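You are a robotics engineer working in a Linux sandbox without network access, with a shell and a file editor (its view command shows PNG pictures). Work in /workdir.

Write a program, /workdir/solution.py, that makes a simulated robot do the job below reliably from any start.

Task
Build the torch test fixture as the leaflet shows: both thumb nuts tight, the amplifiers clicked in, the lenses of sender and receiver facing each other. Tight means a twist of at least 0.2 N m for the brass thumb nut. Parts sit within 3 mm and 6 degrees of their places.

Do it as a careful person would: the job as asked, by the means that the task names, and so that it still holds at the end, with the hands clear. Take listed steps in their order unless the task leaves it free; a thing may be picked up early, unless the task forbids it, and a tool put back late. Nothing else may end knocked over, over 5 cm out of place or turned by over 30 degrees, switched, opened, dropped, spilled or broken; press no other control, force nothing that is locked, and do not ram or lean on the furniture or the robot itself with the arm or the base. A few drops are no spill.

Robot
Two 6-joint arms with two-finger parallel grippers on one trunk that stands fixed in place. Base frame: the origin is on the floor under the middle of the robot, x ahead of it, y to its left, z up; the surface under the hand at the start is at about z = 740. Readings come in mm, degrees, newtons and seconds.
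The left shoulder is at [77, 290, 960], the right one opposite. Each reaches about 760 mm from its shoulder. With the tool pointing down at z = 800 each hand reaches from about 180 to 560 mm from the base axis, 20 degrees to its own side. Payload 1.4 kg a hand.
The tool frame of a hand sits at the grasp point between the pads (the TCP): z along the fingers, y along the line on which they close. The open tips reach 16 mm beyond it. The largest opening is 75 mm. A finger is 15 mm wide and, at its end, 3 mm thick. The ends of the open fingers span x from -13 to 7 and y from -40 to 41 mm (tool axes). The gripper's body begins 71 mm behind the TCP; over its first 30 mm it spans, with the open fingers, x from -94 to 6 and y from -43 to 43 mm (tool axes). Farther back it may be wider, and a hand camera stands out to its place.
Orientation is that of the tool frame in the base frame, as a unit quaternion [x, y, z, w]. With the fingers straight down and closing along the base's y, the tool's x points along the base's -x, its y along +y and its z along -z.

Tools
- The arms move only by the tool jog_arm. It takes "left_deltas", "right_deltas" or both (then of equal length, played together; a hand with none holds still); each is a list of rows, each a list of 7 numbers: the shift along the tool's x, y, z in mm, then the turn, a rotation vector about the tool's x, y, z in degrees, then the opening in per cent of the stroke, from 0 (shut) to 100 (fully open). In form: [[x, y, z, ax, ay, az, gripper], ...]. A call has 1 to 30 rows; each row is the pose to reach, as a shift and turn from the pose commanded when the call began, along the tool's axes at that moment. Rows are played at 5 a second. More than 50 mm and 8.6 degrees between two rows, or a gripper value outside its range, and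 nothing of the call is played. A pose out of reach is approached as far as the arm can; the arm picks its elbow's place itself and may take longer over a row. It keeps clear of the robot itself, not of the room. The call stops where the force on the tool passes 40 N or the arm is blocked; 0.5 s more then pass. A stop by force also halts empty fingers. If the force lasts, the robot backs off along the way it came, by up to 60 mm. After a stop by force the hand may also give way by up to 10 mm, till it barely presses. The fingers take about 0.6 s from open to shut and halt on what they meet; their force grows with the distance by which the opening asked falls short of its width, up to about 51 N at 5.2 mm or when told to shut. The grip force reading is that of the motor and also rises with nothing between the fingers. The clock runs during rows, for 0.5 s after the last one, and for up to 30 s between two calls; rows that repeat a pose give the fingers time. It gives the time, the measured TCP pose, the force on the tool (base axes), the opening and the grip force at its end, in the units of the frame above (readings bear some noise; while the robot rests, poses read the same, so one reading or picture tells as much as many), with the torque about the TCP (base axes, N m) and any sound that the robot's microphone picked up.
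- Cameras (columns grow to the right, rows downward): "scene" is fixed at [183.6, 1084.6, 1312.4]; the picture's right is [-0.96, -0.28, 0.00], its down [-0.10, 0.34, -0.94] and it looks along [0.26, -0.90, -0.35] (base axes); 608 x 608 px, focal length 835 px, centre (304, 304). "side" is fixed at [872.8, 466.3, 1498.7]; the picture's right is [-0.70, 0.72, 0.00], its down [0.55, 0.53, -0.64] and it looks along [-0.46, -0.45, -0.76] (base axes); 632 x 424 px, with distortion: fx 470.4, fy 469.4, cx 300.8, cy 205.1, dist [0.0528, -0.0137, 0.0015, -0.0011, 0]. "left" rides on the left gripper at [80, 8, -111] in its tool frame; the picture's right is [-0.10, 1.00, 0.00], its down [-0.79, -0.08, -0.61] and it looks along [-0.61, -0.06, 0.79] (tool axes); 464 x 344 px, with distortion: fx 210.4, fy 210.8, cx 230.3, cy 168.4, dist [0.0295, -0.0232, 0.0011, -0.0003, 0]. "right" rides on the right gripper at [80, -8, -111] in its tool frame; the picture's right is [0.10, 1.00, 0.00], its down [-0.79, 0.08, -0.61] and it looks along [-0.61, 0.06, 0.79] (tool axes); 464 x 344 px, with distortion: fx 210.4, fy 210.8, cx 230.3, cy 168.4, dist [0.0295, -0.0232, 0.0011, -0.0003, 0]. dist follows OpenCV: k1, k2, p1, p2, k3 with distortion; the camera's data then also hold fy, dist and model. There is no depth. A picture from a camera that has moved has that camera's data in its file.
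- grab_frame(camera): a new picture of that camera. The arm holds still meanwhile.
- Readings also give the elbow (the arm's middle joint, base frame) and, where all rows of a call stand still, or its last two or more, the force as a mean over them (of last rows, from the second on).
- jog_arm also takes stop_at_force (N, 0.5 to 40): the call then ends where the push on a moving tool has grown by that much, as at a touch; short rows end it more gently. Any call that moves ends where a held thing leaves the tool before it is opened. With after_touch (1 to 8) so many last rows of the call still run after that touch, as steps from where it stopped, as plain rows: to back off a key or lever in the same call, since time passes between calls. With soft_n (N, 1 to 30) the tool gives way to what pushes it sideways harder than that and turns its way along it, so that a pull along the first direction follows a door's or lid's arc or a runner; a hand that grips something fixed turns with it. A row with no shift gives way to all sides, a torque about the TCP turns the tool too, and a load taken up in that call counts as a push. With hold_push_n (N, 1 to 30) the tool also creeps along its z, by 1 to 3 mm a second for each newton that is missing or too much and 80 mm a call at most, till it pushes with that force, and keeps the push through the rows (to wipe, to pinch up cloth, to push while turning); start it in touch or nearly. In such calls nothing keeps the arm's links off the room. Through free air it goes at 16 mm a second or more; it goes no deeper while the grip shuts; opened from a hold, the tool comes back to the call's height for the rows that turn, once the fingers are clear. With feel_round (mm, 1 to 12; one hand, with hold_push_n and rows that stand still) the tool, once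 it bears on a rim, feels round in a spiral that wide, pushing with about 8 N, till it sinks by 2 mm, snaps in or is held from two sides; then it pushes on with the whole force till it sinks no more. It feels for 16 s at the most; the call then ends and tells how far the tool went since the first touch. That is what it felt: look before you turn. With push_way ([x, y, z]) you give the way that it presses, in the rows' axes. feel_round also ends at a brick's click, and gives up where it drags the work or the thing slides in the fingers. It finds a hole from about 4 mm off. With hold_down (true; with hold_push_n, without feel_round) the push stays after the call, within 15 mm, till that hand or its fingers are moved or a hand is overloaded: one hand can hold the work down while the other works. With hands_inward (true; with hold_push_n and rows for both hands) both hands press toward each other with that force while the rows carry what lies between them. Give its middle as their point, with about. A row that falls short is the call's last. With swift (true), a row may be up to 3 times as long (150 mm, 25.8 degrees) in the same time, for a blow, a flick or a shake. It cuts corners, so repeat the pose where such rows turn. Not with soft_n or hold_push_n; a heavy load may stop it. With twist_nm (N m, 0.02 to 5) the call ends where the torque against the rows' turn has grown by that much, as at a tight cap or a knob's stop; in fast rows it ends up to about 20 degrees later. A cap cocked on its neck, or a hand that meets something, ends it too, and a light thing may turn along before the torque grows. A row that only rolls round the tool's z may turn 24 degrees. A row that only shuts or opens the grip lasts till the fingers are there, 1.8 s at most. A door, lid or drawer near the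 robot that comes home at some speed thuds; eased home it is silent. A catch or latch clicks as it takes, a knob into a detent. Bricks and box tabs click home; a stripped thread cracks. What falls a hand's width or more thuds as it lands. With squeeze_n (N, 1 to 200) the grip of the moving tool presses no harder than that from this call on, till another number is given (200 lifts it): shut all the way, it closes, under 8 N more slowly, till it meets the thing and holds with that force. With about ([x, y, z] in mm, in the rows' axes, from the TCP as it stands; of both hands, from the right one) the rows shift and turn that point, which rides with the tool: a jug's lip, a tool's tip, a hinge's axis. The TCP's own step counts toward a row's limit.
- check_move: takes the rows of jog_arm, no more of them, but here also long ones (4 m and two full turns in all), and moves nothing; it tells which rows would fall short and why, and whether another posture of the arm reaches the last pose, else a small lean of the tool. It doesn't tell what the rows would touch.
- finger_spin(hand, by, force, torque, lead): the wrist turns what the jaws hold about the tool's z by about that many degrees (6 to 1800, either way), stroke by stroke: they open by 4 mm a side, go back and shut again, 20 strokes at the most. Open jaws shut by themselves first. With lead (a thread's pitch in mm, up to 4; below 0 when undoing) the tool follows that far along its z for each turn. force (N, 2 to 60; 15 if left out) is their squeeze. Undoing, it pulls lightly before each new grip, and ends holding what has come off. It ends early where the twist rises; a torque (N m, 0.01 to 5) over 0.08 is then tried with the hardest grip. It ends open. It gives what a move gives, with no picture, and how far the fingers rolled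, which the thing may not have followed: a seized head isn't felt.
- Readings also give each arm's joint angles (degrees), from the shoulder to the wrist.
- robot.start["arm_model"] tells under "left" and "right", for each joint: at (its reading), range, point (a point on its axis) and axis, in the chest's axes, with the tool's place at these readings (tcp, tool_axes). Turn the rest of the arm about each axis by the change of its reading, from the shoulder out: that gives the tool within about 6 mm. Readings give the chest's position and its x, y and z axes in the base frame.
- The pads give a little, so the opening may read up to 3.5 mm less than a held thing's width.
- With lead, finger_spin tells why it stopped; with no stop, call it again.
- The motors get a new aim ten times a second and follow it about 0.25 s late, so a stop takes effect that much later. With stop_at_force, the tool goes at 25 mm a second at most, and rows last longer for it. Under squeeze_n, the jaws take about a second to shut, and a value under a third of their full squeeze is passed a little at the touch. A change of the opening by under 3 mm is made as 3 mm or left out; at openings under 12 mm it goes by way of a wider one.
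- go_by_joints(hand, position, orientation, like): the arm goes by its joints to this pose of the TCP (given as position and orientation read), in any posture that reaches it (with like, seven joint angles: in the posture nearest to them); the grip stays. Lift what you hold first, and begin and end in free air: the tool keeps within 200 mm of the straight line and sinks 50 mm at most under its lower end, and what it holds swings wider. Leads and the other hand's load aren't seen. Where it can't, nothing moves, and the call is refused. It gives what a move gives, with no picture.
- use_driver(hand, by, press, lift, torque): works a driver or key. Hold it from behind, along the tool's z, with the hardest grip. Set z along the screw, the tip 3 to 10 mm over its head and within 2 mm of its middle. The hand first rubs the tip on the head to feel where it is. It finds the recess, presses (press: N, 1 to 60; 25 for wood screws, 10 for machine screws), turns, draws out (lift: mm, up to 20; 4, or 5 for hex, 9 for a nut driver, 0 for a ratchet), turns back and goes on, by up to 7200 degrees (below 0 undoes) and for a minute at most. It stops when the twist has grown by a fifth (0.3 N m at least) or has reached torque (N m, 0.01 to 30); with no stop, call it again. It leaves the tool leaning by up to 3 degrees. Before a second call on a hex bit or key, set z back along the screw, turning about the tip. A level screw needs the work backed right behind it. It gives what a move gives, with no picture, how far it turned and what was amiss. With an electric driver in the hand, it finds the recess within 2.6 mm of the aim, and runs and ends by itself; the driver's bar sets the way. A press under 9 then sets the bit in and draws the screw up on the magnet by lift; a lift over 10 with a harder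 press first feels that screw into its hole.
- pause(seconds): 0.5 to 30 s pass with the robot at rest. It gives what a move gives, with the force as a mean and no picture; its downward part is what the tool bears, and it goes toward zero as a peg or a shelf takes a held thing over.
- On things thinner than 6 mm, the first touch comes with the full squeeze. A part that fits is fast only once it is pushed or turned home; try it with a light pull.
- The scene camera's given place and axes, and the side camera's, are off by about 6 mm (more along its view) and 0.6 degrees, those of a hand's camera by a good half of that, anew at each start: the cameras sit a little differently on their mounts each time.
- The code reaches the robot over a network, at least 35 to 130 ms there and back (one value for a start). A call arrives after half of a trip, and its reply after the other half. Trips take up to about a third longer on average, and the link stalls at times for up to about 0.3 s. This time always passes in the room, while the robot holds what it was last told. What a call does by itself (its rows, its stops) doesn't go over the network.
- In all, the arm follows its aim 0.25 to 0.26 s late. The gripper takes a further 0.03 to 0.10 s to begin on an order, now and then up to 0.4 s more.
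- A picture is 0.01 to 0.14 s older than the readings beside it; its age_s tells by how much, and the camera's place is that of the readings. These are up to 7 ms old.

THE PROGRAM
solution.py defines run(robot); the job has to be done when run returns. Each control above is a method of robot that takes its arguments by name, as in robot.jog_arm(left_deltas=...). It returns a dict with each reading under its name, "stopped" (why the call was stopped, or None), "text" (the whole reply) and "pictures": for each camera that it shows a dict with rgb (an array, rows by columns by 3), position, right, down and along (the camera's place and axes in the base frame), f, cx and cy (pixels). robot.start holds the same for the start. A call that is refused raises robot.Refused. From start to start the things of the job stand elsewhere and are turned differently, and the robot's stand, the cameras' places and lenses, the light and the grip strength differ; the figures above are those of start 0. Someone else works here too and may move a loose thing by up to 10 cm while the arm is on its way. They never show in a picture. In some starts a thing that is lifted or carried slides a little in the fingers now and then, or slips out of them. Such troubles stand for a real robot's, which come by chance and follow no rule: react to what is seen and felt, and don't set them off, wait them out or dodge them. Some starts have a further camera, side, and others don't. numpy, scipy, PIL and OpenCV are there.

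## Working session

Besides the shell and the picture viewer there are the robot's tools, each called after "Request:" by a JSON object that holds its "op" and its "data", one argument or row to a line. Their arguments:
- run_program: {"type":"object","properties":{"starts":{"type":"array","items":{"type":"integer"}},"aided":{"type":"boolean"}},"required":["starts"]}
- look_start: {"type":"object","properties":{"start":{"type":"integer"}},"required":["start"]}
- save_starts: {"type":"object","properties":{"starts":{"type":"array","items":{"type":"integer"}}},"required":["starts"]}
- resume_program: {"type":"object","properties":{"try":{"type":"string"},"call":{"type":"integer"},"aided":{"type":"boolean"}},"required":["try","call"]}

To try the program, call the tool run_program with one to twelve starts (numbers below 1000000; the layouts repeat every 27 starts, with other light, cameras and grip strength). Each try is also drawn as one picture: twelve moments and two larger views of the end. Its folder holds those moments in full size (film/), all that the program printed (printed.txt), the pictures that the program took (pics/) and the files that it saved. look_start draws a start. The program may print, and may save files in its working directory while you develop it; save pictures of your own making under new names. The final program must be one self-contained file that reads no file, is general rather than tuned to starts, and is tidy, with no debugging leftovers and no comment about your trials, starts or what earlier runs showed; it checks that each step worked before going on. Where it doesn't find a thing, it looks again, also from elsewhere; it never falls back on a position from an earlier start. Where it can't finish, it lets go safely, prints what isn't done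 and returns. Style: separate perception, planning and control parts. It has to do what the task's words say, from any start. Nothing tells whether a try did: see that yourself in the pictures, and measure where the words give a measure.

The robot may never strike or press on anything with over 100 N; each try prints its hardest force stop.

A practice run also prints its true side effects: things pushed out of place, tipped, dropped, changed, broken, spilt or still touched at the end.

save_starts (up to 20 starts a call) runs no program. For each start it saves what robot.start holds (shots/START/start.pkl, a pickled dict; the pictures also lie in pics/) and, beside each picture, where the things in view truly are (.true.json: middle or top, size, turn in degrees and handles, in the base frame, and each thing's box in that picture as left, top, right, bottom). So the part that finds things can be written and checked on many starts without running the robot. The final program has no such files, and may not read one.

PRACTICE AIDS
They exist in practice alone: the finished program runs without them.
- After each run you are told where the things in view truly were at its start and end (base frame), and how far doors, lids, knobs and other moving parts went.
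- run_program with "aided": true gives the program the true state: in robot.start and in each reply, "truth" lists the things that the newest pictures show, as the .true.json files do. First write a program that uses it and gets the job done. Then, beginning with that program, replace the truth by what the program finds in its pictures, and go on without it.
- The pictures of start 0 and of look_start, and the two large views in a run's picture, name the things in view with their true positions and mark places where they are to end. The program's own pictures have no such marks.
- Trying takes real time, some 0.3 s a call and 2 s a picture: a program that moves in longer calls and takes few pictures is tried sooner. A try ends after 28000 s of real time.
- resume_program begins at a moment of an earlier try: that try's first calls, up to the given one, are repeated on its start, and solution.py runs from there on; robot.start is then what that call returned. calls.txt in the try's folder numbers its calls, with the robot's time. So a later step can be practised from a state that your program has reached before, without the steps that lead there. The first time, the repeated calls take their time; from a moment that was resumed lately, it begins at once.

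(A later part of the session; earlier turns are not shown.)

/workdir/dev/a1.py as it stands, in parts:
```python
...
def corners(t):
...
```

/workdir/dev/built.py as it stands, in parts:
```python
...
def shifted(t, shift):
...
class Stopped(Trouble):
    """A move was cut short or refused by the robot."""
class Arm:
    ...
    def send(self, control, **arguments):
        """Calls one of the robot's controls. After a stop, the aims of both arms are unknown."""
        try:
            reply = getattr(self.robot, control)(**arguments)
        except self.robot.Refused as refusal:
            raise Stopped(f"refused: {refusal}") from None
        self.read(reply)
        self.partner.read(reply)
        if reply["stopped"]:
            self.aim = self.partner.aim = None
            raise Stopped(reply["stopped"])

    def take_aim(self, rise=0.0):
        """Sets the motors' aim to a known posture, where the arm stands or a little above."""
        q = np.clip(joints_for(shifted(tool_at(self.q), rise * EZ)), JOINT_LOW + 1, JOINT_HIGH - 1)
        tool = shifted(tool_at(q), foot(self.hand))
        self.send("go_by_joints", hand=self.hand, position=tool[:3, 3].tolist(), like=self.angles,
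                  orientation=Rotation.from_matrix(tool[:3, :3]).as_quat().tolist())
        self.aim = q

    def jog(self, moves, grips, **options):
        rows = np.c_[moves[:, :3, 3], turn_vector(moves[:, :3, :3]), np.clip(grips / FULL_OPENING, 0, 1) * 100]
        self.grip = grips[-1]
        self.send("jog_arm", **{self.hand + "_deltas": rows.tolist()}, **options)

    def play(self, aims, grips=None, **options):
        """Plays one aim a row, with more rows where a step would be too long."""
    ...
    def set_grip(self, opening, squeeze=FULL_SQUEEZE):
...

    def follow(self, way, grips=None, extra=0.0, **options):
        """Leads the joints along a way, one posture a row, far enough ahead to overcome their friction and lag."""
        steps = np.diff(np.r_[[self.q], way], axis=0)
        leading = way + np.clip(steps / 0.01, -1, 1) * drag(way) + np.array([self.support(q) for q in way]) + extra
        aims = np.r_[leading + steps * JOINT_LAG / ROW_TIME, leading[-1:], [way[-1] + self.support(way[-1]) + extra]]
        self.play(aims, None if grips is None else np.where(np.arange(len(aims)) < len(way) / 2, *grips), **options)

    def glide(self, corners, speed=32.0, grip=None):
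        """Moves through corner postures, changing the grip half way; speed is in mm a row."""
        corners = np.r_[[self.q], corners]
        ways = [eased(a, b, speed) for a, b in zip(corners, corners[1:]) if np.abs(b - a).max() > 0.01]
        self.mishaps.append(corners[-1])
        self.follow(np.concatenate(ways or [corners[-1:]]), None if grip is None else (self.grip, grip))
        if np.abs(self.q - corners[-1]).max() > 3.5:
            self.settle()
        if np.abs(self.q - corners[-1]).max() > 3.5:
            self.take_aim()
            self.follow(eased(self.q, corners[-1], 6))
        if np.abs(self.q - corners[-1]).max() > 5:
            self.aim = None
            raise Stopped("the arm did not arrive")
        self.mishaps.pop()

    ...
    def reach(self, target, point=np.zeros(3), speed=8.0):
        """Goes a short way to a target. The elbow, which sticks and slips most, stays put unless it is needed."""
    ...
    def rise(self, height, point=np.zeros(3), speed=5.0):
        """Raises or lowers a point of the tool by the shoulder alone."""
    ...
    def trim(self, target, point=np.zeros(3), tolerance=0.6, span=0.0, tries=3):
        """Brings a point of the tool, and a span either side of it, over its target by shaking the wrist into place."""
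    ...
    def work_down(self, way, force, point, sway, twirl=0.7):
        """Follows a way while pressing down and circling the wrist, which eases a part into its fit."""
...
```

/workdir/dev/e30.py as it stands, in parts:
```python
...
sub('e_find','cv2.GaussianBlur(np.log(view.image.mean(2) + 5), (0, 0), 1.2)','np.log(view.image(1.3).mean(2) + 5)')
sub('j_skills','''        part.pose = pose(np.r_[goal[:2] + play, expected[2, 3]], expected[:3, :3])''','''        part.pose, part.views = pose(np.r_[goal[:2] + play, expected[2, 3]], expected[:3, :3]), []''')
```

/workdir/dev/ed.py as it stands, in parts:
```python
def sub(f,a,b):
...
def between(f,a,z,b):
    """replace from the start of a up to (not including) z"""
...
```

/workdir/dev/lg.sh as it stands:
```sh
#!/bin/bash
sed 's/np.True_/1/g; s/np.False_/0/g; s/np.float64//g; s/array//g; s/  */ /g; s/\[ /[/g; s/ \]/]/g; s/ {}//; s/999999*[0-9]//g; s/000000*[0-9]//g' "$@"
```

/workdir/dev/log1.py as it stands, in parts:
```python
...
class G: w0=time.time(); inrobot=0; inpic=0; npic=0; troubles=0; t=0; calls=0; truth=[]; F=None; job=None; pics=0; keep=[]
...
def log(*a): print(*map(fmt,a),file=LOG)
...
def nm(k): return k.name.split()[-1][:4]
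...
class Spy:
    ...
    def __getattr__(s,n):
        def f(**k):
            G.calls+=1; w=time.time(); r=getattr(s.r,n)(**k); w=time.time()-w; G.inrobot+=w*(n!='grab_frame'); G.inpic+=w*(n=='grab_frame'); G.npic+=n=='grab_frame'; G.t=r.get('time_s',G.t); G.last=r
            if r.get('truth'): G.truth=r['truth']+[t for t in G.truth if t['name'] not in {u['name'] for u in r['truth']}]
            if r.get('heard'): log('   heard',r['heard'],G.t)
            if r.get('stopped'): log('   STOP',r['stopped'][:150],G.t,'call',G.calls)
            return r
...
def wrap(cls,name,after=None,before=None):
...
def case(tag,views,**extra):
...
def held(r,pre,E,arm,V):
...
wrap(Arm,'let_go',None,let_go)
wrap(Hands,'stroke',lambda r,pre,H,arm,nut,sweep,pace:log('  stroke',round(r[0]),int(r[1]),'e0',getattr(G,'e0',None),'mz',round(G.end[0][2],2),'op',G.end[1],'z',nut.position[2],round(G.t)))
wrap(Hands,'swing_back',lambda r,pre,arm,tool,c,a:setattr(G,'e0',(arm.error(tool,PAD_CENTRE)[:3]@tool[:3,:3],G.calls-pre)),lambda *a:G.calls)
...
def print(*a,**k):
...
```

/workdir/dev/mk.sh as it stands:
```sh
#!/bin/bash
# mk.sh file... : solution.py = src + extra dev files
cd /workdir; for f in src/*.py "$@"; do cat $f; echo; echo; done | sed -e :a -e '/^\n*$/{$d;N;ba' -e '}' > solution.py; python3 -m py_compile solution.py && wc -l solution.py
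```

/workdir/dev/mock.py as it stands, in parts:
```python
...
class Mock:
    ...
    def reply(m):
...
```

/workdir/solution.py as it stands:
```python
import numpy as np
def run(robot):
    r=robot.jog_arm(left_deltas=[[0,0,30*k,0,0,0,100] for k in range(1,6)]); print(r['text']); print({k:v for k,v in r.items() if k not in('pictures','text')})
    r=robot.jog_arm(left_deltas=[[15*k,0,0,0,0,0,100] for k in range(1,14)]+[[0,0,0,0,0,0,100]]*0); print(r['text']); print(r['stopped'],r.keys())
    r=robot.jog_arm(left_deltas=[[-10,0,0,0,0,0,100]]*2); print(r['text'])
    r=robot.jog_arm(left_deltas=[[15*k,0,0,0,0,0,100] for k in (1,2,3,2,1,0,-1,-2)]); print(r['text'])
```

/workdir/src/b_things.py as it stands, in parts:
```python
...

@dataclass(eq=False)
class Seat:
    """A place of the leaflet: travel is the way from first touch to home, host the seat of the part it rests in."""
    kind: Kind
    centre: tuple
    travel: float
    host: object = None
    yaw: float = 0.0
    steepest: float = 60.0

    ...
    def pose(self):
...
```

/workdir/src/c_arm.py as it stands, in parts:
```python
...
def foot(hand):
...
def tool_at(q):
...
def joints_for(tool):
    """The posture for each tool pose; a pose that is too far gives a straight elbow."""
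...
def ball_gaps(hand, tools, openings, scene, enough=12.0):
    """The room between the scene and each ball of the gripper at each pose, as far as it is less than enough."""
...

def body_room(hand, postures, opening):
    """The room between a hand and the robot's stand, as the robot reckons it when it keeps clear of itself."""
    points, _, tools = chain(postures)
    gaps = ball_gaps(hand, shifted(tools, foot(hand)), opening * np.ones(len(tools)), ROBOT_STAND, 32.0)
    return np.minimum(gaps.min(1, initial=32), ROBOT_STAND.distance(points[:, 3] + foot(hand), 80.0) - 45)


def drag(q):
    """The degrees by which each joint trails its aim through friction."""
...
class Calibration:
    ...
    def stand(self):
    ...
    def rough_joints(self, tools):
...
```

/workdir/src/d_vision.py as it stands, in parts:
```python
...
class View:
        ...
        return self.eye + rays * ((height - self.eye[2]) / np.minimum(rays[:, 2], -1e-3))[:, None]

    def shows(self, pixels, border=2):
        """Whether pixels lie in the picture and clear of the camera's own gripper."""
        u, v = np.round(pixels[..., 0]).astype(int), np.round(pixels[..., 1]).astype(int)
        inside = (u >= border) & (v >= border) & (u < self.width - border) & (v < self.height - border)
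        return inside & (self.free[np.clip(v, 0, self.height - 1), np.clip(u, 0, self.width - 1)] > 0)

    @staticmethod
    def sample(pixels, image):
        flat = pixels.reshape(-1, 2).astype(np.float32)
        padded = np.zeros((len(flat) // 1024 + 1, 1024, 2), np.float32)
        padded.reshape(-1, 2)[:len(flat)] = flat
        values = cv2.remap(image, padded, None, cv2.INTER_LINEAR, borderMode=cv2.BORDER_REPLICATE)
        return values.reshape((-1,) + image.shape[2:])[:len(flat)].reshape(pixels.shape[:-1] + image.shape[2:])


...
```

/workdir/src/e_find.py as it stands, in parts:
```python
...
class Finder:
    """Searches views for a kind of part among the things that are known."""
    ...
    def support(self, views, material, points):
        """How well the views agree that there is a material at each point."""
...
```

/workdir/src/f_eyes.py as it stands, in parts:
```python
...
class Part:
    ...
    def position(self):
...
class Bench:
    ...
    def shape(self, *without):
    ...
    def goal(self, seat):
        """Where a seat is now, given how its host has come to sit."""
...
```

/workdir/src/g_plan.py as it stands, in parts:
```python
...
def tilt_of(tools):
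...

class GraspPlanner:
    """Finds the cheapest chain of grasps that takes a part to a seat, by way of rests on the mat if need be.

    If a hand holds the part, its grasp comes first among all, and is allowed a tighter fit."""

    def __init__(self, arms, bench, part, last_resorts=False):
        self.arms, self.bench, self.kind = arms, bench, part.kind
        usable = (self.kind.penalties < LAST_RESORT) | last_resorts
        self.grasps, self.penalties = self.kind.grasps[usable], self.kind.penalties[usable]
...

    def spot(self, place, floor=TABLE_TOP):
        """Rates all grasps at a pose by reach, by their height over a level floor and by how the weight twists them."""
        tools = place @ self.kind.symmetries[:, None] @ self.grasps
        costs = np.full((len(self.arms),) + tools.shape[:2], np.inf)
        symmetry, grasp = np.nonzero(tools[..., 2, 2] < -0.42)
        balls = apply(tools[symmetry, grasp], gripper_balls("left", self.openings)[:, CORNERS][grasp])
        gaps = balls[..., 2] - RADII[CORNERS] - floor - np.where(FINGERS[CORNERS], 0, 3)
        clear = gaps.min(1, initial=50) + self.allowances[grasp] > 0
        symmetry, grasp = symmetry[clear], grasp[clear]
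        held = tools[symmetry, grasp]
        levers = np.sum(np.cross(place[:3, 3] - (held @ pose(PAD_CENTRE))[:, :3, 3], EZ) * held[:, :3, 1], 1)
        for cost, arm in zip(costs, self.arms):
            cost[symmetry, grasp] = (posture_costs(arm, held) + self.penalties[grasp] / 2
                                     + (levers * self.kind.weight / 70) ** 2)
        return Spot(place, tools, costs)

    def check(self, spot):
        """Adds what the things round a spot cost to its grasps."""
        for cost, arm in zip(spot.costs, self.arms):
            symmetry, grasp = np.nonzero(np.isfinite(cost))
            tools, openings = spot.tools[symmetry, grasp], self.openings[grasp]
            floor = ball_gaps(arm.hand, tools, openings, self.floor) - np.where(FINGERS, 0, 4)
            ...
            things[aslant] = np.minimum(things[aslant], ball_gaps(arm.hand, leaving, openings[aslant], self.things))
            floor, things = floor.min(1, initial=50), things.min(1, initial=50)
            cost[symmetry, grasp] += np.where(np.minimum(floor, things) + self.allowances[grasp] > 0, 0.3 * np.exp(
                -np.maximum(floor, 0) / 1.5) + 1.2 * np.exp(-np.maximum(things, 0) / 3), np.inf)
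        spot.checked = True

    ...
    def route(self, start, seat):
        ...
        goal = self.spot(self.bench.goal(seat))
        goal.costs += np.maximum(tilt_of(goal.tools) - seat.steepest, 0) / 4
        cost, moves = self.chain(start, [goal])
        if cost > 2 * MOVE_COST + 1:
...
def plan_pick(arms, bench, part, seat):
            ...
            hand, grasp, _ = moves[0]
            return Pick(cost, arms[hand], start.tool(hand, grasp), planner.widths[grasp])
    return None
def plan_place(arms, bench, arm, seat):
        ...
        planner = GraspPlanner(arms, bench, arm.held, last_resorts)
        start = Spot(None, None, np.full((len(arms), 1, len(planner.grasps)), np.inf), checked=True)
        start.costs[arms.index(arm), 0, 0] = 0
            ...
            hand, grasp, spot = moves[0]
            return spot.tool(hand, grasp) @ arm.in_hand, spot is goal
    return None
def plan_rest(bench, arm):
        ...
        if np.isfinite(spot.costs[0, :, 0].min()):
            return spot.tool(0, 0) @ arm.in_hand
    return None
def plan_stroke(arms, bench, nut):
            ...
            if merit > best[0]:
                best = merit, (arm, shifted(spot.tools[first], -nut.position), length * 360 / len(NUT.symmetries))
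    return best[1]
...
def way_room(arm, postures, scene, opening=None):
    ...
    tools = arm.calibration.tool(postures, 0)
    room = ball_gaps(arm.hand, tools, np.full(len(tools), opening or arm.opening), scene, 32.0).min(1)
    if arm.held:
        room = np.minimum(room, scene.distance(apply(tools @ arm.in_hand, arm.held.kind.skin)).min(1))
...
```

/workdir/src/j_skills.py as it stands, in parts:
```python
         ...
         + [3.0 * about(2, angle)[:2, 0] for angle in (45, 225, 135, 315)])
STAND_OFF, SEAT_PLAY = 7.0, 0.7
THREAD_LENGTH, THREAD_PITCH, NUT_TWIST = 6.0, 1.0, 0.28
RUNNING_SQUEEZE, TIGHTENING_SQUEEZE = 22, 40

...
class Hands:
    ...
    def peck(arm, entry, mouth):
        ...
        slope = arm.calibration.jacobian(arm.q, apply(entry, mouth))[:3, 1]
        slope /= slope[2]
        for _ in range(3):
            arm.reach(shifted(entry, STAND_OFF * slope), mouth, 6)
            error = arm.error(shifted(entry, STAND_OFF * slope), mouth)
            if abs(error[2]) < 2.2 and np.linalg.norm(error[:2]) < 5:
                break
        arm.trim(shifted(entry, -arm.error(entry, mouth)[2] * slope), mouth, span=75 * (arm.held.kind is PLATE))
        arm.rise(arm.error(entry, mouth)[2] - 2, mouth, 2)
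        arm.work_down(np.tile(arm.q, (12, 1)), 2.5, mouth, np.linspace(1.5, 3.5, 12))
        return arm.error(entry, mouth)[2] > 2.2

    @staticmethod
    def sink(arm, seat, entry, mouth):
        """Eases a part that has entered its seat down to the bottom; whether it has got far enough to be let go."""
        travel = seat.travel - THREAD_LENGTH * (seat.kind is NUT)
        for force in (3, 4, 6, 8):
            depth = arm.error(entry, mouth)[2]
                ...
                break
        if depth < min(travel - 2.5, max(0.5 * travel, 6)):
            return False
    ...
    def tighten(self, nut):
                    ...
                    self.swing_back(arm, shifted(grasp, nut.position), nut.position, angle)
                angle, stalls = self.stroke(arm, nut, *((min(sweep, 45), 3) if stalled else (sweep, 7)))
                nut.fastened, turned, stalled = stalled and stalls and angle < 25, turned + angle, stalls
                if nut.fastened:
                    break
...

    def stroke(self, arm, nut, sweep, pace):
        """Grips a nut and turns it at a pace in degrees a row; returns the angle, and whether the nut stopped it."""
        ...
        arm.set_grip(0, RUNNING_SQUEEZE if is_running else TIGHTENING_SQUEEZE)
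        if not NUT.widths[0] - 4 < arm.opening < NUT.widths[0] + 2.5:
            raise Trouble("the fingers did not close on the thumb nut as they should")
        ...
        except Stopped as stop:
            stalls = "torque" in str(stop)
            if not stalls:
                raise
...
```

```bash
cd /workdir && cat dev/ed.py && cat > dev/e31.py <<'EOF'
from ed import *
# body clearance in control
sub('h_control','''        if reply["stopped"]:
            self.aim = self.partner.aim = None
            raise Stopped(reply["stopped"])
''','''        if reply["stopped"] or "out of reach" in reply["text"]:
            self.aim = self.partner.aim = None
            raise Stopped(reply["stopped"] or "a move fell short")
''')
between('h_control','    def take_aim','    def jog','''    def take_aim(self, rise=0.0):
        """Sets the motors' aim to a known posture, where the arm stands or a little above."""
        for shift in (12 * EZ, 12 * EZ + 6 * EX, 15 * EX):
            if body_room(self.hand, self.q[None], self.opening)[0] < BODY_ROOM:
                self.jog(pose([shift @ tool_at(self.q)[:3, :3]] * 2), np.full(2, self.grip))
        q = np.clip(joints_for(shifted(tool_at(self.q), rise * EZ)), JOINT_LOW + 1, JOINT_HIGH - 1)
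        tool = shifted(tool_at(q), foot(self.hand))
        self.send("go_by_joints", hand=self.hand, position=tool[:3, 3].tolist(), like=self.angles,
                  orientation=Rotation.from_matrix(tool[:3, :3]).as_quat().tolist())
        self.aim = q

''')
between('h_control','    def follow','    def glide','''    def follow(self, way, grips=None, extra=0.0, **options):
        """Leads the joints along a way, one posture a row, far enough ahead to overcome their friction and lag.

        The lead is cut short where it would point into the robot's own stand."""
        steps = np.diff(np.r_[[self.q], way], axis=0)
        plain = way + np.array([self.support(q) for q in way]) + extra
        friction = np.clip(steps / 0.01, -1, 1) * drag(way)
        leads = np.r_[friction + steps * JOINT_LAG / ROW_TIME, friction[-1:], np.zeros((1, 6))]
        choices = np.r_[plain, plain[-1:], plain[-1:]] + np.multiply.outer([1, 0.5, 0.25, 0], leads)
        room = np.array([body_room(self.hand, aims, max(self.opening, *grips or [0])) for aims in choices])
        aims = choices[np.argmax(np.minimum(room, BODY_ROOM), 0), np.arange(len(leads))]
        self.play(aims, None if grips is None else np.where(np.arange(len(aims)) < len(way) / 2, *grips), **options)

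''')
sub('h_control','''        if np.abs(self.q - corners[-1]).max() > 3.5:
            self.take_aim()
            self.follow''','''        if np.abs(self.q - corners[-1]).max() > 3.5:
            self.aim = None
            self.follow''')
sub('c_arm','''def body_room(hand, postures, opening):''','''BODY_ROOM = 3.0


def body_room(hand, postures, opening):''')
# planner: spots without stored tools, body clearance
between('g_plan','@dataclass(eq=False)\nclass Spot','class GraspPlanner','''@dataclass(eq=False)
class Spot:
    """A pose of a part, with the cost of holding it there by each hand, symmetry and grasp."""
    pose: np.ndarray
    costs: np.ndarray
    checked: bool = False


''')
sub('g_plan','''    def spot(self, place, floor=TABLE_TOP):''','''    def tools(self, place):
        """The tool poses for each symmetry and grasp."""
        return place @ self.kind.symmetries[:, None] @ self.grasps

    def best_tool(self, spot, hand, grasp):
        return self.tools(spot.pose)[np.argmin(spot.costs[hand, :, grasp]), grasp]

    def spot(self, place, floor=TABLE_TOP):''')
sub('g_plan','''        tools = place @ self.kind.symmetries[:, None] @ self.grasps
        costs = np.full((len(self.arms),) + tools.shape[:2], np.inf)''','''        tools = self.tools(place)
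        costs = np.full((len(self.arms),) + tools.shape[:2], np.inf, np.float32)''')
sub('g_plan','return Spot(place, tools, costs)','return Spot(place, costs)')
sub('g_plan','tools, openings = spot.tools[symmetry, grasp], self.openings[grasp]','tools, openings = self.tools(spot.pose)[symmetry, grasp], self.openings[grasp]')
sub('g_plan','''            floor, things = floor.min(1, initial=50), things.min(1, initial=50)
''','''            own = body_room(arm.hand, arm.calibration.rough_joints(tools), openings) - 2 * BODY_ROOM
            floor, things = floor.min(1, initial=50), np.minimum(things.min(1, initial=50), own)
''')
sub('g_plan','tilt_of(goal.tools)','tilt_of(self.tools(goal.pose))')
sub('g_plan','start.tool(hand, grasp), planner','planner.best_tool(start, hand, grasp), planner')
sub('g_plan','Spot(None, None, np.full','Spot(None, np.full')
sub('g_plan','return spot.tool(hand, grasp) @ arm.in_hand, spot is goal','return planner.best_tool(spot, hand, grasp) @ arm.in_hand, spot is goal')
sub('g_plan','return spot.tool(0, 0) @ arm.in_hand','return planner.best_tool(spot, 0, 0) @ arm.in_hand')
sub('g_plan','shifted(spot.tools[first], -nut.position), length','shifted(planner.tools(spot.pose)[first], -nut.position), length')
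sub('g_plan','''    room = ball_gaps(arm.hand, tools, np.full(len(tools), opening or arm.opening), scene, 32.0).min(1)
''','''    room = np.minimum(ball_gaps(arm.hand, tools, np.full(len(tools), opening or arm.opening), scene, 32.0).min(1),
                      1.5 * body_room(arm.hand, postures, opening or arm.opening))
''')
# pecks
between('j_skills','''        arm.trim(shifted(entry, -arm.error(entry, mouth)[2] * slope)''','''    @staticmethod
    def sink''','''        arm.trim(shifted(entry, -arm.error(entry, mouth)[2] * slope), mouth, span=75 * (arm.held.kind is PLATE))
        error = arm.error(entry, mouth)
        if np.linalg.norm((error[:3] - error[2] * slope)) > 2.5:
            return False
        arm.rise(error[2] - 2, mouth, 2)
        arm.work_down(np.tile(arm.q, (12, 1)), 2.5, mouth, np.linspace(1.5, 3.5, 12))
        error = arm.error(entry, mouth)
        return error[2] > 2.2 and np.linalg.norm(error[:2]) < STRAY

''')
sub('j_skills','STAND_OFF, SEAT_PLAY = 7.0, 0.7','STAND_OFF, STRAY, SEAT_PLAY = 7.0, 7.0, 0.7')
EOF
cd dev && python3 e31.py; cd ..; grep -n "== gaug" -A40 runs/020_start82/log.txt | dev/lg.sh | cut -c1-220 | head -70
```

```text
def sub(f,a,b):
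    f='/workdir/'+(f if '/' in f else 'src/'+f+'.py'); s=open(f).read(); assert s.count(a)==1,(f,s.count(a),a[:80]); open(f,'w').write(s.replace(a,b))
def between(f,a,z,b):
    """replace from the start of a up to (not including) z"""
    f='/workdir/'+(f if '/' in f else 'src/'+f+'.py'); s=open(f).read(); assert s.count(a)==1,(f,s.count(a),a[:80]); i=s.index(a); j=len(s) if z is None else s.index(z,i+1); open(f,'w').write(s[:i]+b+s[j:])
330:== gaug [16.0 68.0] t 2083 call 1084 | wall 2865 cpu 169 rob 2182 pic 205/273
331- sight#100 gaug Rss b 1.18 sh 0.38 lead 99 moved [0.4 -0.1 -0.0] 0 TRUE[-0.4 0.2 0.0] t0/0 y-13
332- pick right [-89.6 -271 794] cost 2.38 tilt 35 w 22.4
333- at grasp [-0.5 0.4 0.6] [-0.4 -2.3 0.1] n 5
334- held#101 1 [-1.3 0.3 -0.6 -0.1 -0.3 0.1] TRUE[-0.4 0.4 -0.7] t1/2 y-13
335- holding 21 None
336- held#102 1 [-0.2 0.0 -0.1 -0.1 0.1 0.0] TRUE[-0.4 -1.0 -1.1] t2/2 y28
337- carried True to [16.5 67.9 836] tilt 34 over 8.09
338- peck 1 trim [-7.5 -5.1 0.1] 3 down 850.15 end [-13.4 -5.8 4.4 -0.3 3.0 -0.0] sag [-0.5 0.0 0.0]
339- STOP stopped in row 28 (right hand): the arm was blocked; the commanded pose is now the measured one 2155.9 call 1115
340-!! Trying again: stopped in row 28 (right hand): the arm was blocked; the commanded pose is now the measured one 2156
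341- recover 2155.9
342:== gaug [16.0 68.0] t 2159 call 1117 | wall 2937 cpu 171 rob 2247 pic 211/280
343- held#103 1 [7.4 -2.6 -5.5 1.8 17.2 -2.0] TRUE[-21.0 -10.8 12.4] t45/14 y20
344- carried False to [16.5 67.9 836] tilt 36 over 16.56
345- held#104 1 unseen TRUE[-22.8 -10.7 4.6] t29/2 y23
346- carried True to [16.5 67.9 836] tilt 52 over 12.09
347- peck 1 trim [0.3 -0.1 -0.1] 3 down 848.42 end [10.2 3.3 16.1 1.6 -2.5 -0.9] sag [0.2 0.0 0.0]
348- sink 1 [22.9 8.3 72.2 2.6 -5.1 -0.8] of 60 n 1
349- sight#105 gaug Rss b 0.42 sh 0.19 lead 99 moved [14.7 -13.8 57.7] 2 TRUE[-51.1 20.0 -83.7] t75/2 y-18
350- sight#106 gaug R b 0.29 sh 0.05 lead 99 moved [-0.3 -0.0 -1.9] 0 TRUE[-36.2 6.2 -24.1] t75/0 y-18
351- sight#107 gaug RR b 0.29 sh 0.06 lead 99 moved [0.2 0.9 0.3] 0 TRUE[-36.7 5.3 -26.3] t75/0 y-18
352- sight#108 gaug RRR b 0.23 sh 0.06 lead 99 moved [0.2 0.9 0.1] 0 TRUE[-36.6 5.3 -26.1] t75/0 y-18
353-!! Trying again: the setting gauge does not sit in its place 2223
354- recover 2223.1
355- sight none
356- sight#110 hold R b 0.55 sh 0.26 lead 4 moved [12.7 2.1 -3.0] 90 TRUE[-4.2 -6.0 8.0] t19/90 y-131
357- sight#111 hold RR b 0.29 sh 0.18 lead 7 moved [-0.3 -1.3 0.0] 3 TRUE[8.9 -2.6 5.0] t19/3 y-131
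358- sight#112 hold RRL b 0.46 sh 0.15 lead 6 moved [0.6 -1.4 -1.5] 177 TRUE[7.9 -2.4 6.5] t19/177 y-131
359-!! Trying again: the barrel holder does not sit in its place 2250
360- recover 2250.4
361-== hold [16.0 68.0] t 2253 call 1167 | wall 3012 cpu 175 rob 2306 pic 222/295
362- find.. hold
363- sight none
364- sight none
365- sight none
366- sight none
367- sight none
368- sight none
369- FIND hold False 2385.2
370-!! Trying again: the barrel holder is nowhere to be seen 2385
371- recover 2385.2
372-== hold [16.0 68.0] t 2385 call 1245 | wall 3100 cpu 181 rob 2372 pic 238/318
373- find.. hold
374- sight none
375- sight none
376- sight none
377- sight none
378- sight none
379- sight none
380- sight none
381- sight none
382- sight none
```

```bash
cd /workdir && for s in 85 90; do grep -n "left the tool" -B8 -A12 runs/020_start$s/log.txt | dev/lg.sh | cut -c1-200 | head -60; echo ------; done; python3 dev/pk.py 020 | tail -30
```

```text
152- stroke 28 1 e0 ([-0.4 2.7 -1.7] 2) mz -0.03 op 24.6 z 799 902
153- sight#44 nut Lss b 1.28 sh 0.61 lead 21 moved [0.2 0.2 1.2] 0 TRUE[0.0 -0.1 -1.2] t0/0 y52
154- SEATED nut [-0.0 0.0 0.0] 0 TRUE[0.0 0.0 0.0] t0/0 y52
155- strokes (left 195 tilt 0)
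156- at grasp [-1.4 1.0 0.9] [-0.0 0.6 0.4] n 2
157- STOP stopped in row 11 (left hand): the torque grew by the amount asked; the commanded pose is now the measured one 921.4 call 479
158- stroke 29 1 e0 ([-0.4 2.7 -1.7] 2) mz -0.03 op 24.6 z 799 923
159- stroke 45 0 e0 ([-0.9 1.8 -1.7] 2) mz 0.02 op 24.8 z 799 935
160: STOP stopped in row 16 (left hand): the held thing left the tool; the commanded pose is now the measured one 945.3 call 488
161:!! Trying again: stopped in row 16 (left hand): the held thing left the tool; the commanded pose is now the measured one 945
162- recover 945.3
163-== nut [-1.0 115] t 950 call 491 | wall 1282 cpu 119 rob 862 pic 96/133
164- strokes (left 195 tilt 0)
165- at grasp [-0.2 2.7 1.3] [-0.1 0.6 0.1] n 3
166: STOP stopped in row 15 (left hand): the held thing left the tool; the commanded pose is now the measured one 973.9 call 502
167:!! Trying again: stopped in row 15 (left hand): the held thing left the tool; the commanded pose is now the measured one 974
168- recover 973.9
169-== nut [-1.0 115] t 978 call 505 | wall 1305 cpu 119 rob 883 pic 99/136
170- strokes (left 195 tilt 0)
171- at grasp [-0.5 1.5 0.1] [0.0 0.4 0.0] n 3
172- STOP stopped in row 3 (left hand): the torque grew by the amount asked; the commanded pose is now the measured one 999.1 call 515
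173- stroke 4 1 e0 ([-1.0 2.5 -1.4] 1) mz -0.24 op 24.6 z 799 1000
174- STOP stopped in row 4 (left hand): the torque grew by the amount asked; the commanded pose is now the measured one 1006.6 call 520
175- stroke 4 1 e0 ([-0.5 0.3 -1.5] 2) mz -0.2 op 24.6 z 799 1008
176- sight#45 nut Lss b 1.27 sh 0.59 lead 31 moved [0.2 -0.2 0.7] 0 TRUE[-0.2 0.1 -0.7] t0/0 y49
177- SEATED nut [0.1 -0.1 0.0] 0 TRUE[0.0 0.0 0.0] t0/0 y49
178-== nut [33.0 -35.0] t 1013 call 527 | wall 1337 cpu 121 rob 906 pic 107/142
179- sight#46 nut Lss b 1.02 sh 0.35 lead 23 moved [-0.5 -0.7 0.1] 5 TRUE[-0.0 0.4 -1.3] t0/6 y-164
------
122- sight#34 nut Lss b 1.28 sh 0.6 lead 18 moved [0.3 0.8 2.1] 0 TRUE[-0.4 -0.9 -2.3] t0/0 y27
123- SEATED nut [0.3 0.5 2.2] 0 TRUE[0.0 0.0 2.0] t0/0 y27
124- strokes (left 195 tilt 5)
125- at grasp [0.7 0.9 1.1] [-0.2 0.4 -0.0] n 4
126- stroke 197 0 e0 ([-0.9 0.9 -0.8] 3) mz -0.15 op 24.6 z 800.63 723
127- stroke 196 0 e0 ([-0.8 -0.5 -2.4] 3) mz -0.11 op 25.1 z 800.09 743
128- stroke 197 0 e0 ([-1.3 -0.1 -2.3] 4) mz -0.1 op 24.6 z 799.54 765
129- stroke 197 0 e0 ([-0.1 0.9 -1.1] 3) mz -0.17 op 24.8 z 799 785
130: STOP stopped in row 7 (left hand): the held thing left the tool; the commanded pose is now the measured one 805.8 call 418
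131:!! Trying again: stopped in row 7 (left hand): the held thing left the tool; the commanded pose is now the measured one 806
132- recover 805.8
133-== nut [-1.0 115] t 810 call 421 | wall 991 cpu 87 rob 618 pic 75/104
134- strokes (left 195 tilt 5)
135- at grasp [1.3 0.3 -1.5] [-0.3 -0.1 -0.2] n 3
136- STOP stopped in row 4 (left hand): the torque grew by the amount asked; the commanded pose is now the measured one 829.4 call 433
137- stroke 17 1 e0 ([0.2 -0.4 -2.1] 4) mz -0.09 op 24.4 z 799 831
138- STOP stopped in row 7 (left hand): the torque grew by the amount asked; the commanded pose is now the measured one 839.3 call 439
139- stroke 16 1 e0 ([-0.3 -0.2 -1.6] 3) mz -0.1 op 24.6 z 799 840
140- sight#35 nut Lss b 1.29 sh 0.63 lead 20 moved [0.1 -0.1 0.1] 0 TRUE[-0.4 -0.4 -0.1] t0/0 y-73
141- SEATED nut [0.2 0.2 0.0] 0 TRUE[0.0 0.0 0.0] t0/0 y-73
142-== nut [33.0 -35.0] t 845 call 446 | wall 1017 cpu 88 rob 639 pic 78/110
143- sight#36 nut L b 0.9 sh 0.39 lead 9 moved [0.3 -3.9 0.3] 11 TRUE[-2.9 2.2 -0.0] t180/180 y106
------
buff 47 first 46 | 81t22:+2.2 90t13:+1.3 91t21:+2.3 92t11:-2.0-0.8-0.4+0.4
plat 11 first 11 | 
nut 20 first 20 | 
ampl 17 first 10 | 82t25:-0.5-0.5+0.4 84t7:-0.3-0.5-1.8-0.3-2.6-4.8-2.4-2.3-0.3-0.5 88t1:-0.5-0.5-0.5-2.5 90t39:-0.5-1.0-2.3-0.5+2.6 92t2:-0.1-0.4-0.6+0.7 92t1:-0.1-1.5-0.5-0.4-0.9-0.9-3.0-0.8-1.3-2.5 92t4:-0.5-0.9-0.7-0.7-0.8-1.3-2.0-0.2-0.4-2.3
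nest 7 first 4 | 83t5:-0.7-0.4-0.6+0.4 84t27:+1.8 88t18:-1.3-2.9+0.6 90t21:+0.1+0.2
hold 7 first 4 | 84t27:-0.6+0.2 88t32:-0.8-0.9-1.3+0.4 92t6:-1.8+1.9
gaug 19 first 19 | 82t34:+9.1 83t23:+1.3 84t27:+1.3 88t52:+1.4 92t32:+2.5 92t11:+1.9 92t12:+2.1
post 10 first 9 | 91t15:-0.3+0.3
rece 4 first 4 | 82t25:+1.8
send 4 first 3 | 82t14:+2.1 91t17:-0.6+1.1
```

```bash
cd /workdir && for s in 81 82 83 84 85 86 88 89 90 91 92; do echo -n "$s: "; grep -E "^  stroke|^ strokes|SEATED nut|left the tool" runs/020_start$s/log.txt | awk '/strokes/{printf "[%s t%s] ",$3,$5} /^  stroke /{printf "%s%s ",$2,($3=="1"?"S":"")} /SEATED/{printf "<%s %s> ",$(NF-2),$NF} /STOP/{printf "SLIP "}'; echo; done
```

```text
81: <6.0] y104> [135 t35)] 136 136 136 136 136 136 136 136 136 136 <2.0] y-75> [135 t35)] 136 136 136 136 136 136 134S 47 39S 9S <0.0] y80> <6.0] y135> [105 t35)] 107 106 107 107 107 107 106 106 106 106 107 107 <3.0] y75> [75 t30)] 77 77 77 77 77 77 77 77 77 77 77 77 77 77 51S 4S <0.0] y111> 
82: <6.0] y177> [105 t40)] 106 106 107 107 107 107 106 107 106 106 107 106 <3.0] y148> [105 t40)] 106 106 107 106 106 106 106 106 107 107 107 44S <0.0] y153> [105 t40)] 21S <0.0] y148> <6.0] y56> [120 t40)] 122 121 121 121 121 121 122 121 122 121 122 <3.0] y-32> [120 t40)] 121 121 121 121 121 121 121 121 122 120 18S <0.0] y14> [120 t35)] 17S <0.0] y14> 
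83: <6.0] y75> [195 t15)] 196 196 196 196 196 196 196 <2.0] y146> [195 t15)] 196 196 196 196 52S 37S 4S <0.0] y44> <6.0] y-15> [195 t10)] 196 196 196 196 196 196 196 <2.0] y55> [195 t5)] 196 196 196 197 60S 44 6S <0.0] y-46> [195 t5)] 5S <0.0] y-46> 
84: <6.0] y180> [195 t15)] 196 196 196 196 196 196 196 <2.0] y-108> [195 t15)] 196 196 196 196 59S 7S <0.0] y147> <6.0] y-153> [135 t25)] 136 137 136 137 136 137 136 137 137 136 <2.0] y-58> [150 t25)] 151 151 151 151 151 129S 2S <0.0] y179> 
85: <6.0] y79> [195 t0)] 196 196 196 196 196 196 196 <2.0] y150> [195 t0)] 196 196 196 196 58S 28S 28S <0.0] y52> [195 t0)] 29S 45 SLIP [195 t0)] SLIP [195 t0)] 4S 4S <0.0] y49> <6.0] y165> [195 t10)] 196 196 196 196 196 196 196 <2.0] y-123> [195 t10)] 196 196 196 196 45S 44 17S <0.0] y137> [195 t10)] 16S <0.0] y137> 
86: <6.0] y-42> [195 t0)] 196 196 196 196 196 196 196 <2.0] y27> [195 t0)] 196 196 196 197 42S 44 17S <0.0] y-73> [195 t0)] 15S <0.0] y-73> 
88: <6.0] y-47> [150 t25)] 151 152 151 151 151 151 151 152 152 <2.0] y29> [150 t25)] 151 152 152 152 151 120S 45 10S 6S <0.0] y-96> <6.0] y-89> [195 t15)] 196 196 196 196 196 196 196 <2.0] y-18> [195 t15)] 196 196 196 196 42S 45 17S <0.0] y-117> [195 t15)] 16S <0.0] y-117> 
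89: <6.0] y94> [195 t10)] 196 196 196 196 196 196 196 <2.0] y162> [195 t10)] 196 196 196 196 53S 3S <0.0] y67> <6.0] y-133> [120 t30)] 121 121 121 121 122 122 122 122 121 121 121 <2.0] y30> [120 t30)] 122 121 121 121 121 122 121 113S 45 2S 2S 
90: <6.0] y-44> [195 t5)] 197 196 197 196 196 197 197 <2.0] y27> [195 t5)] 197 196 197 197 SLIP [195 t5)] 17S 16S <0.0] y-73> 
91: <6.0] y40> [120 t35)] 121 122 121 121 121 121 121 121 121 121 121 <3.0] y-80> [120 t35)] 121 121 121 121 121 122 121 122 121 32S 4S <0.0] y13> <6.0] y80> [105 t40)] 106 107 106 106 107 106 106 106 106 107 107 107 <3.0] y46> [105 t40)] 107 106 106 107 107 107 106 107 107 107 107 64S <0.0] y58> [105 t40)] 5S <0.0] y56> 
92: <6.0] y132> [195 t0)] 196 197 196 197 196 197 196 <2.0] y-155> [195 t0)] 196 196 196 196 46S 18S <0.0] y107> <6.0] y18> [180 t15)] 181 181 181 181 181 181 181 <2.0] y-168> [180 t15)] 181 181 181 181 182 28S 33S <0.0] y-11> [180 t15)] 2S <0.0] y-12> 
```

```bash
cd /workdir && cat > dev/e32.py <<'EOF'
from ed import *
sub('j_skills','''THREAD_LENGTH, THREAD_PITCH, NUT_TWIST = 6.0, 1.0, 0.28
RUNNING_SQUEEZE, TIGHTENING_SQUEEZE = 22, 40''','''THREAD_LENGTH, THREAD_PITCH, NUT_TWIST = 6.0, 1.0, 0.27
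RUNNING_SQUEEZE, SEATING_SQUEEZE = 22, 40''')
sub('j_skills','''                angle, stalls = self.stroke(arm, nut, *((min(sweep, 45), 3) if stalled else (sweep, 7)))
                nut.fastened, turned, stalled = stalled and stalls and angle < 25, turned + angle, stalls
''','''                angle, stalls = self.stroke(arm, nut, sweep, stalled)
                nut.fastened, turned, stalled = stalled and stalls, turned + angle, stalls
''')
between('j_skills','    def stroke(self','        if not NUT.widths[0] - 4','''    def stroke(self, arm, nut, sweep, is_last):
        """Grips a nut and turns it, a last time slowly and with all grip; the angle, and whether the nut stopped it."""
        opening, thread_left = arm.grip, nut.position[2] - self.bench.goal(nut.seat)[2, 3]
        is_running = not is_last and thread_left > THREAD_PITCH * (0.6 + sweep / 360)
        sweep, pace = (min(sweep, 50), 3) if is_last else (sweep, 7)
        arm.set_grip(0, FULL_SQUEEZE if is_last else RUNNING_SQUEEZE if is_running else SEATING_SQUEEZE)
''')
sub('j_skills','''            stalls = "torque" in str(stop)
''','''            stalls = not is_running and ("torque" in str(stop) or "left the tool" in str(stop))
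''')
sub('j_skills','''        slope /= slope[2]
        for _ in range(3):
            arm.reach(shifted(entry, STAND_OFF * slope), mouth, 6)
            error = arm.error(shifted(entry, STAND_OFF * slope), mouth)
''','''        slope /= slope[2]
        above = shifted(entry, (STAND_OFF + tilt_of(entry) / 9 + arm.load) * slope)
        for _ in range(3):
            arm.reach(above, mouth, 6)
            error = arm.error(above, mouth)
''')
sub('j_skills','STAND_OFF, STRAY, SEAT_PLAY = 7.0, 7.0, 0.7','STAND_OFF, STRAY, SEAT_PLAY = 6.0, 7.0, 0.7')
sub('j_skills','''        if depth < min(travel - 2.5, max(0.5 * travel, 6)):''','''        if depth < min(travel - 2.5, max(0.5 * travel, 6)) or np.linalg.norm(arm.error(entry, mouth)[:2]) > STRAY:''')
sub('dev/log1.py','lambda r,pre,H,arm,nut,sweep,pace:','lambda r,pre,H,arm,nut,sweep,last:')
sub('dev/log1.py',"""            if r.get('stopped'):""","""            if 'out of reach' in r.get('text',''): log('   SHORT',[l for l in r['text'].split('\\n') if 'out of reach' in l][0][:200],G.t)
            if r.get('stopped'):""")
EOF
cd dev && python3 e32.py; cd ..; cat > dev/cfg0.py <<'EOF'
MAXTROUBLE,MAXT,SEATS,SKIP_AFTER=12,3500,[],6
Job.inspect=lambda J:None
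_search=Finder.search
def _s(F,area,count=4):
    r=_search(F,area,count); log('  search',nm(F.kind),len(F.views),[(s.fit.pose[:3,3],s.belief) for s in r[:3]]); return r
Finder.search=_s
wrap(Workplace,'set_up',lambda r,pre,W:case('stock',[]))
EOF
grep -h "SET UP" runs/020_start*/log.txt; dev/mk.sh dev/log1.py dev/cfg0.py
```

```text
SET UP 203.4 (scene side) | wall 382 cpu 61 rob 83 pic 19/26
SET UP 152.9 (scene side) | wall 349 cpu 55 rob 58 pic 16/21
SET UP 113.9 (scene side) | wall 339 cpu 56 rob 46 pic 13/19
SET UP 114.6 (scene side) | wall 325 cpu 54 rob 45 pic 15/19
SET UP 170 (scene side) | wall 354 cpu 59 rob 69 pic 17/22
SET UP 147.6 (scene side) | wall 354 cpu 54 rob 58 pic 16/20
SET UP 215.7 (scene side) | wall 420 cpu 69 rob 91 pic 18/27
SET UP 523.6 (scene side) | wall 586 cpu 76 rob 231 pic 49/74
SET UP 473 (scene side) | wall 555 cpu 75 rob 211 pic 47/71
SET UP 164.4 (scene side) | wall 351 cpu 60 rob 64 pic 16/22
SET UP 156.6 (scene side) | wall 304 cpu 53 rob 59 pic 16/21
SET UP 156.3 (scene side) | wall 373 cpu 59 rob 62 pic 14/20
2621 solution.py
```

```bash
cd /workdir && python3 - <<'EOF'
import glob,re,numpy as np
P=[];S=[]
for f in glob.glob('runs/020_*/log.txt'):
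    k=''
    for l in open(f):
        if l.startswith('== '): k=l.split()[1]
        m=re.match(r'  peck 1 .* end \[(\S+) (\S+) ',l)
        if m: P.append((round(np.hypot(float(m[1]),float(m[2])),1),k,f[-10:-8]))
        m=re.match(r'  sink 1 \[(\S+) (\S+) ',l)
        if m: S.append((round(np.hypot(float(m[1]),float(m[2])),1),k,f[-10:-8]))
print(sorted(P)[-14:]); print(sorted(S)[-14:])
EOF
```

```text
[(np.float64(3.3), 'gaug', '91'), (np.float64(3.4), 'gaug', '88'), (np.float64(3.5), 'gaug', '84'), (np.float64(4.0), 'gaug', '88'), (np.float64(4.3), 'gaug', '84'), (np.float64(4.3), 'rece', '92'), (np.float64(4.4), 'rece', '91'), (np.float64(4.6), 'gaug', '88'), (np.float64(5.2), 'gaug', '88'), (np.float64(5.4), 'gaug', '84'), (np.float64(5.7), 'gaug', '84'), (np.float64(6.4), 'gaug', '84'), (np.float64(10.7), 'gaug', '82'), (np.float64(14.6), 'gaug', '82')]
[(np.float64(2.5), 'post', '82'), (np.float64(2.6), 'ampl', '92'), (np.float64(2.7), 'plat', '84'), (np.float64(2.8), 'buff', '82'), (np.float64(2.9), 'buff', '91'), (np.float64(3.0), 'ampl', '91'), (np.float64(3.1), 'hold', '92'), (np.float64(3.4), 'buff', '91'), (np.float64(3.5), 'ampl', '90'), (np.float64(4.4), 'ampl', '88'), (np.float64(4.5), 'ampl', '82'), (np.float64(6.6), 'gaug', '91'), (np.float64(12.9), 'gaug', '88'), (np.float64(24.4), 'gaug', '82')]
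```

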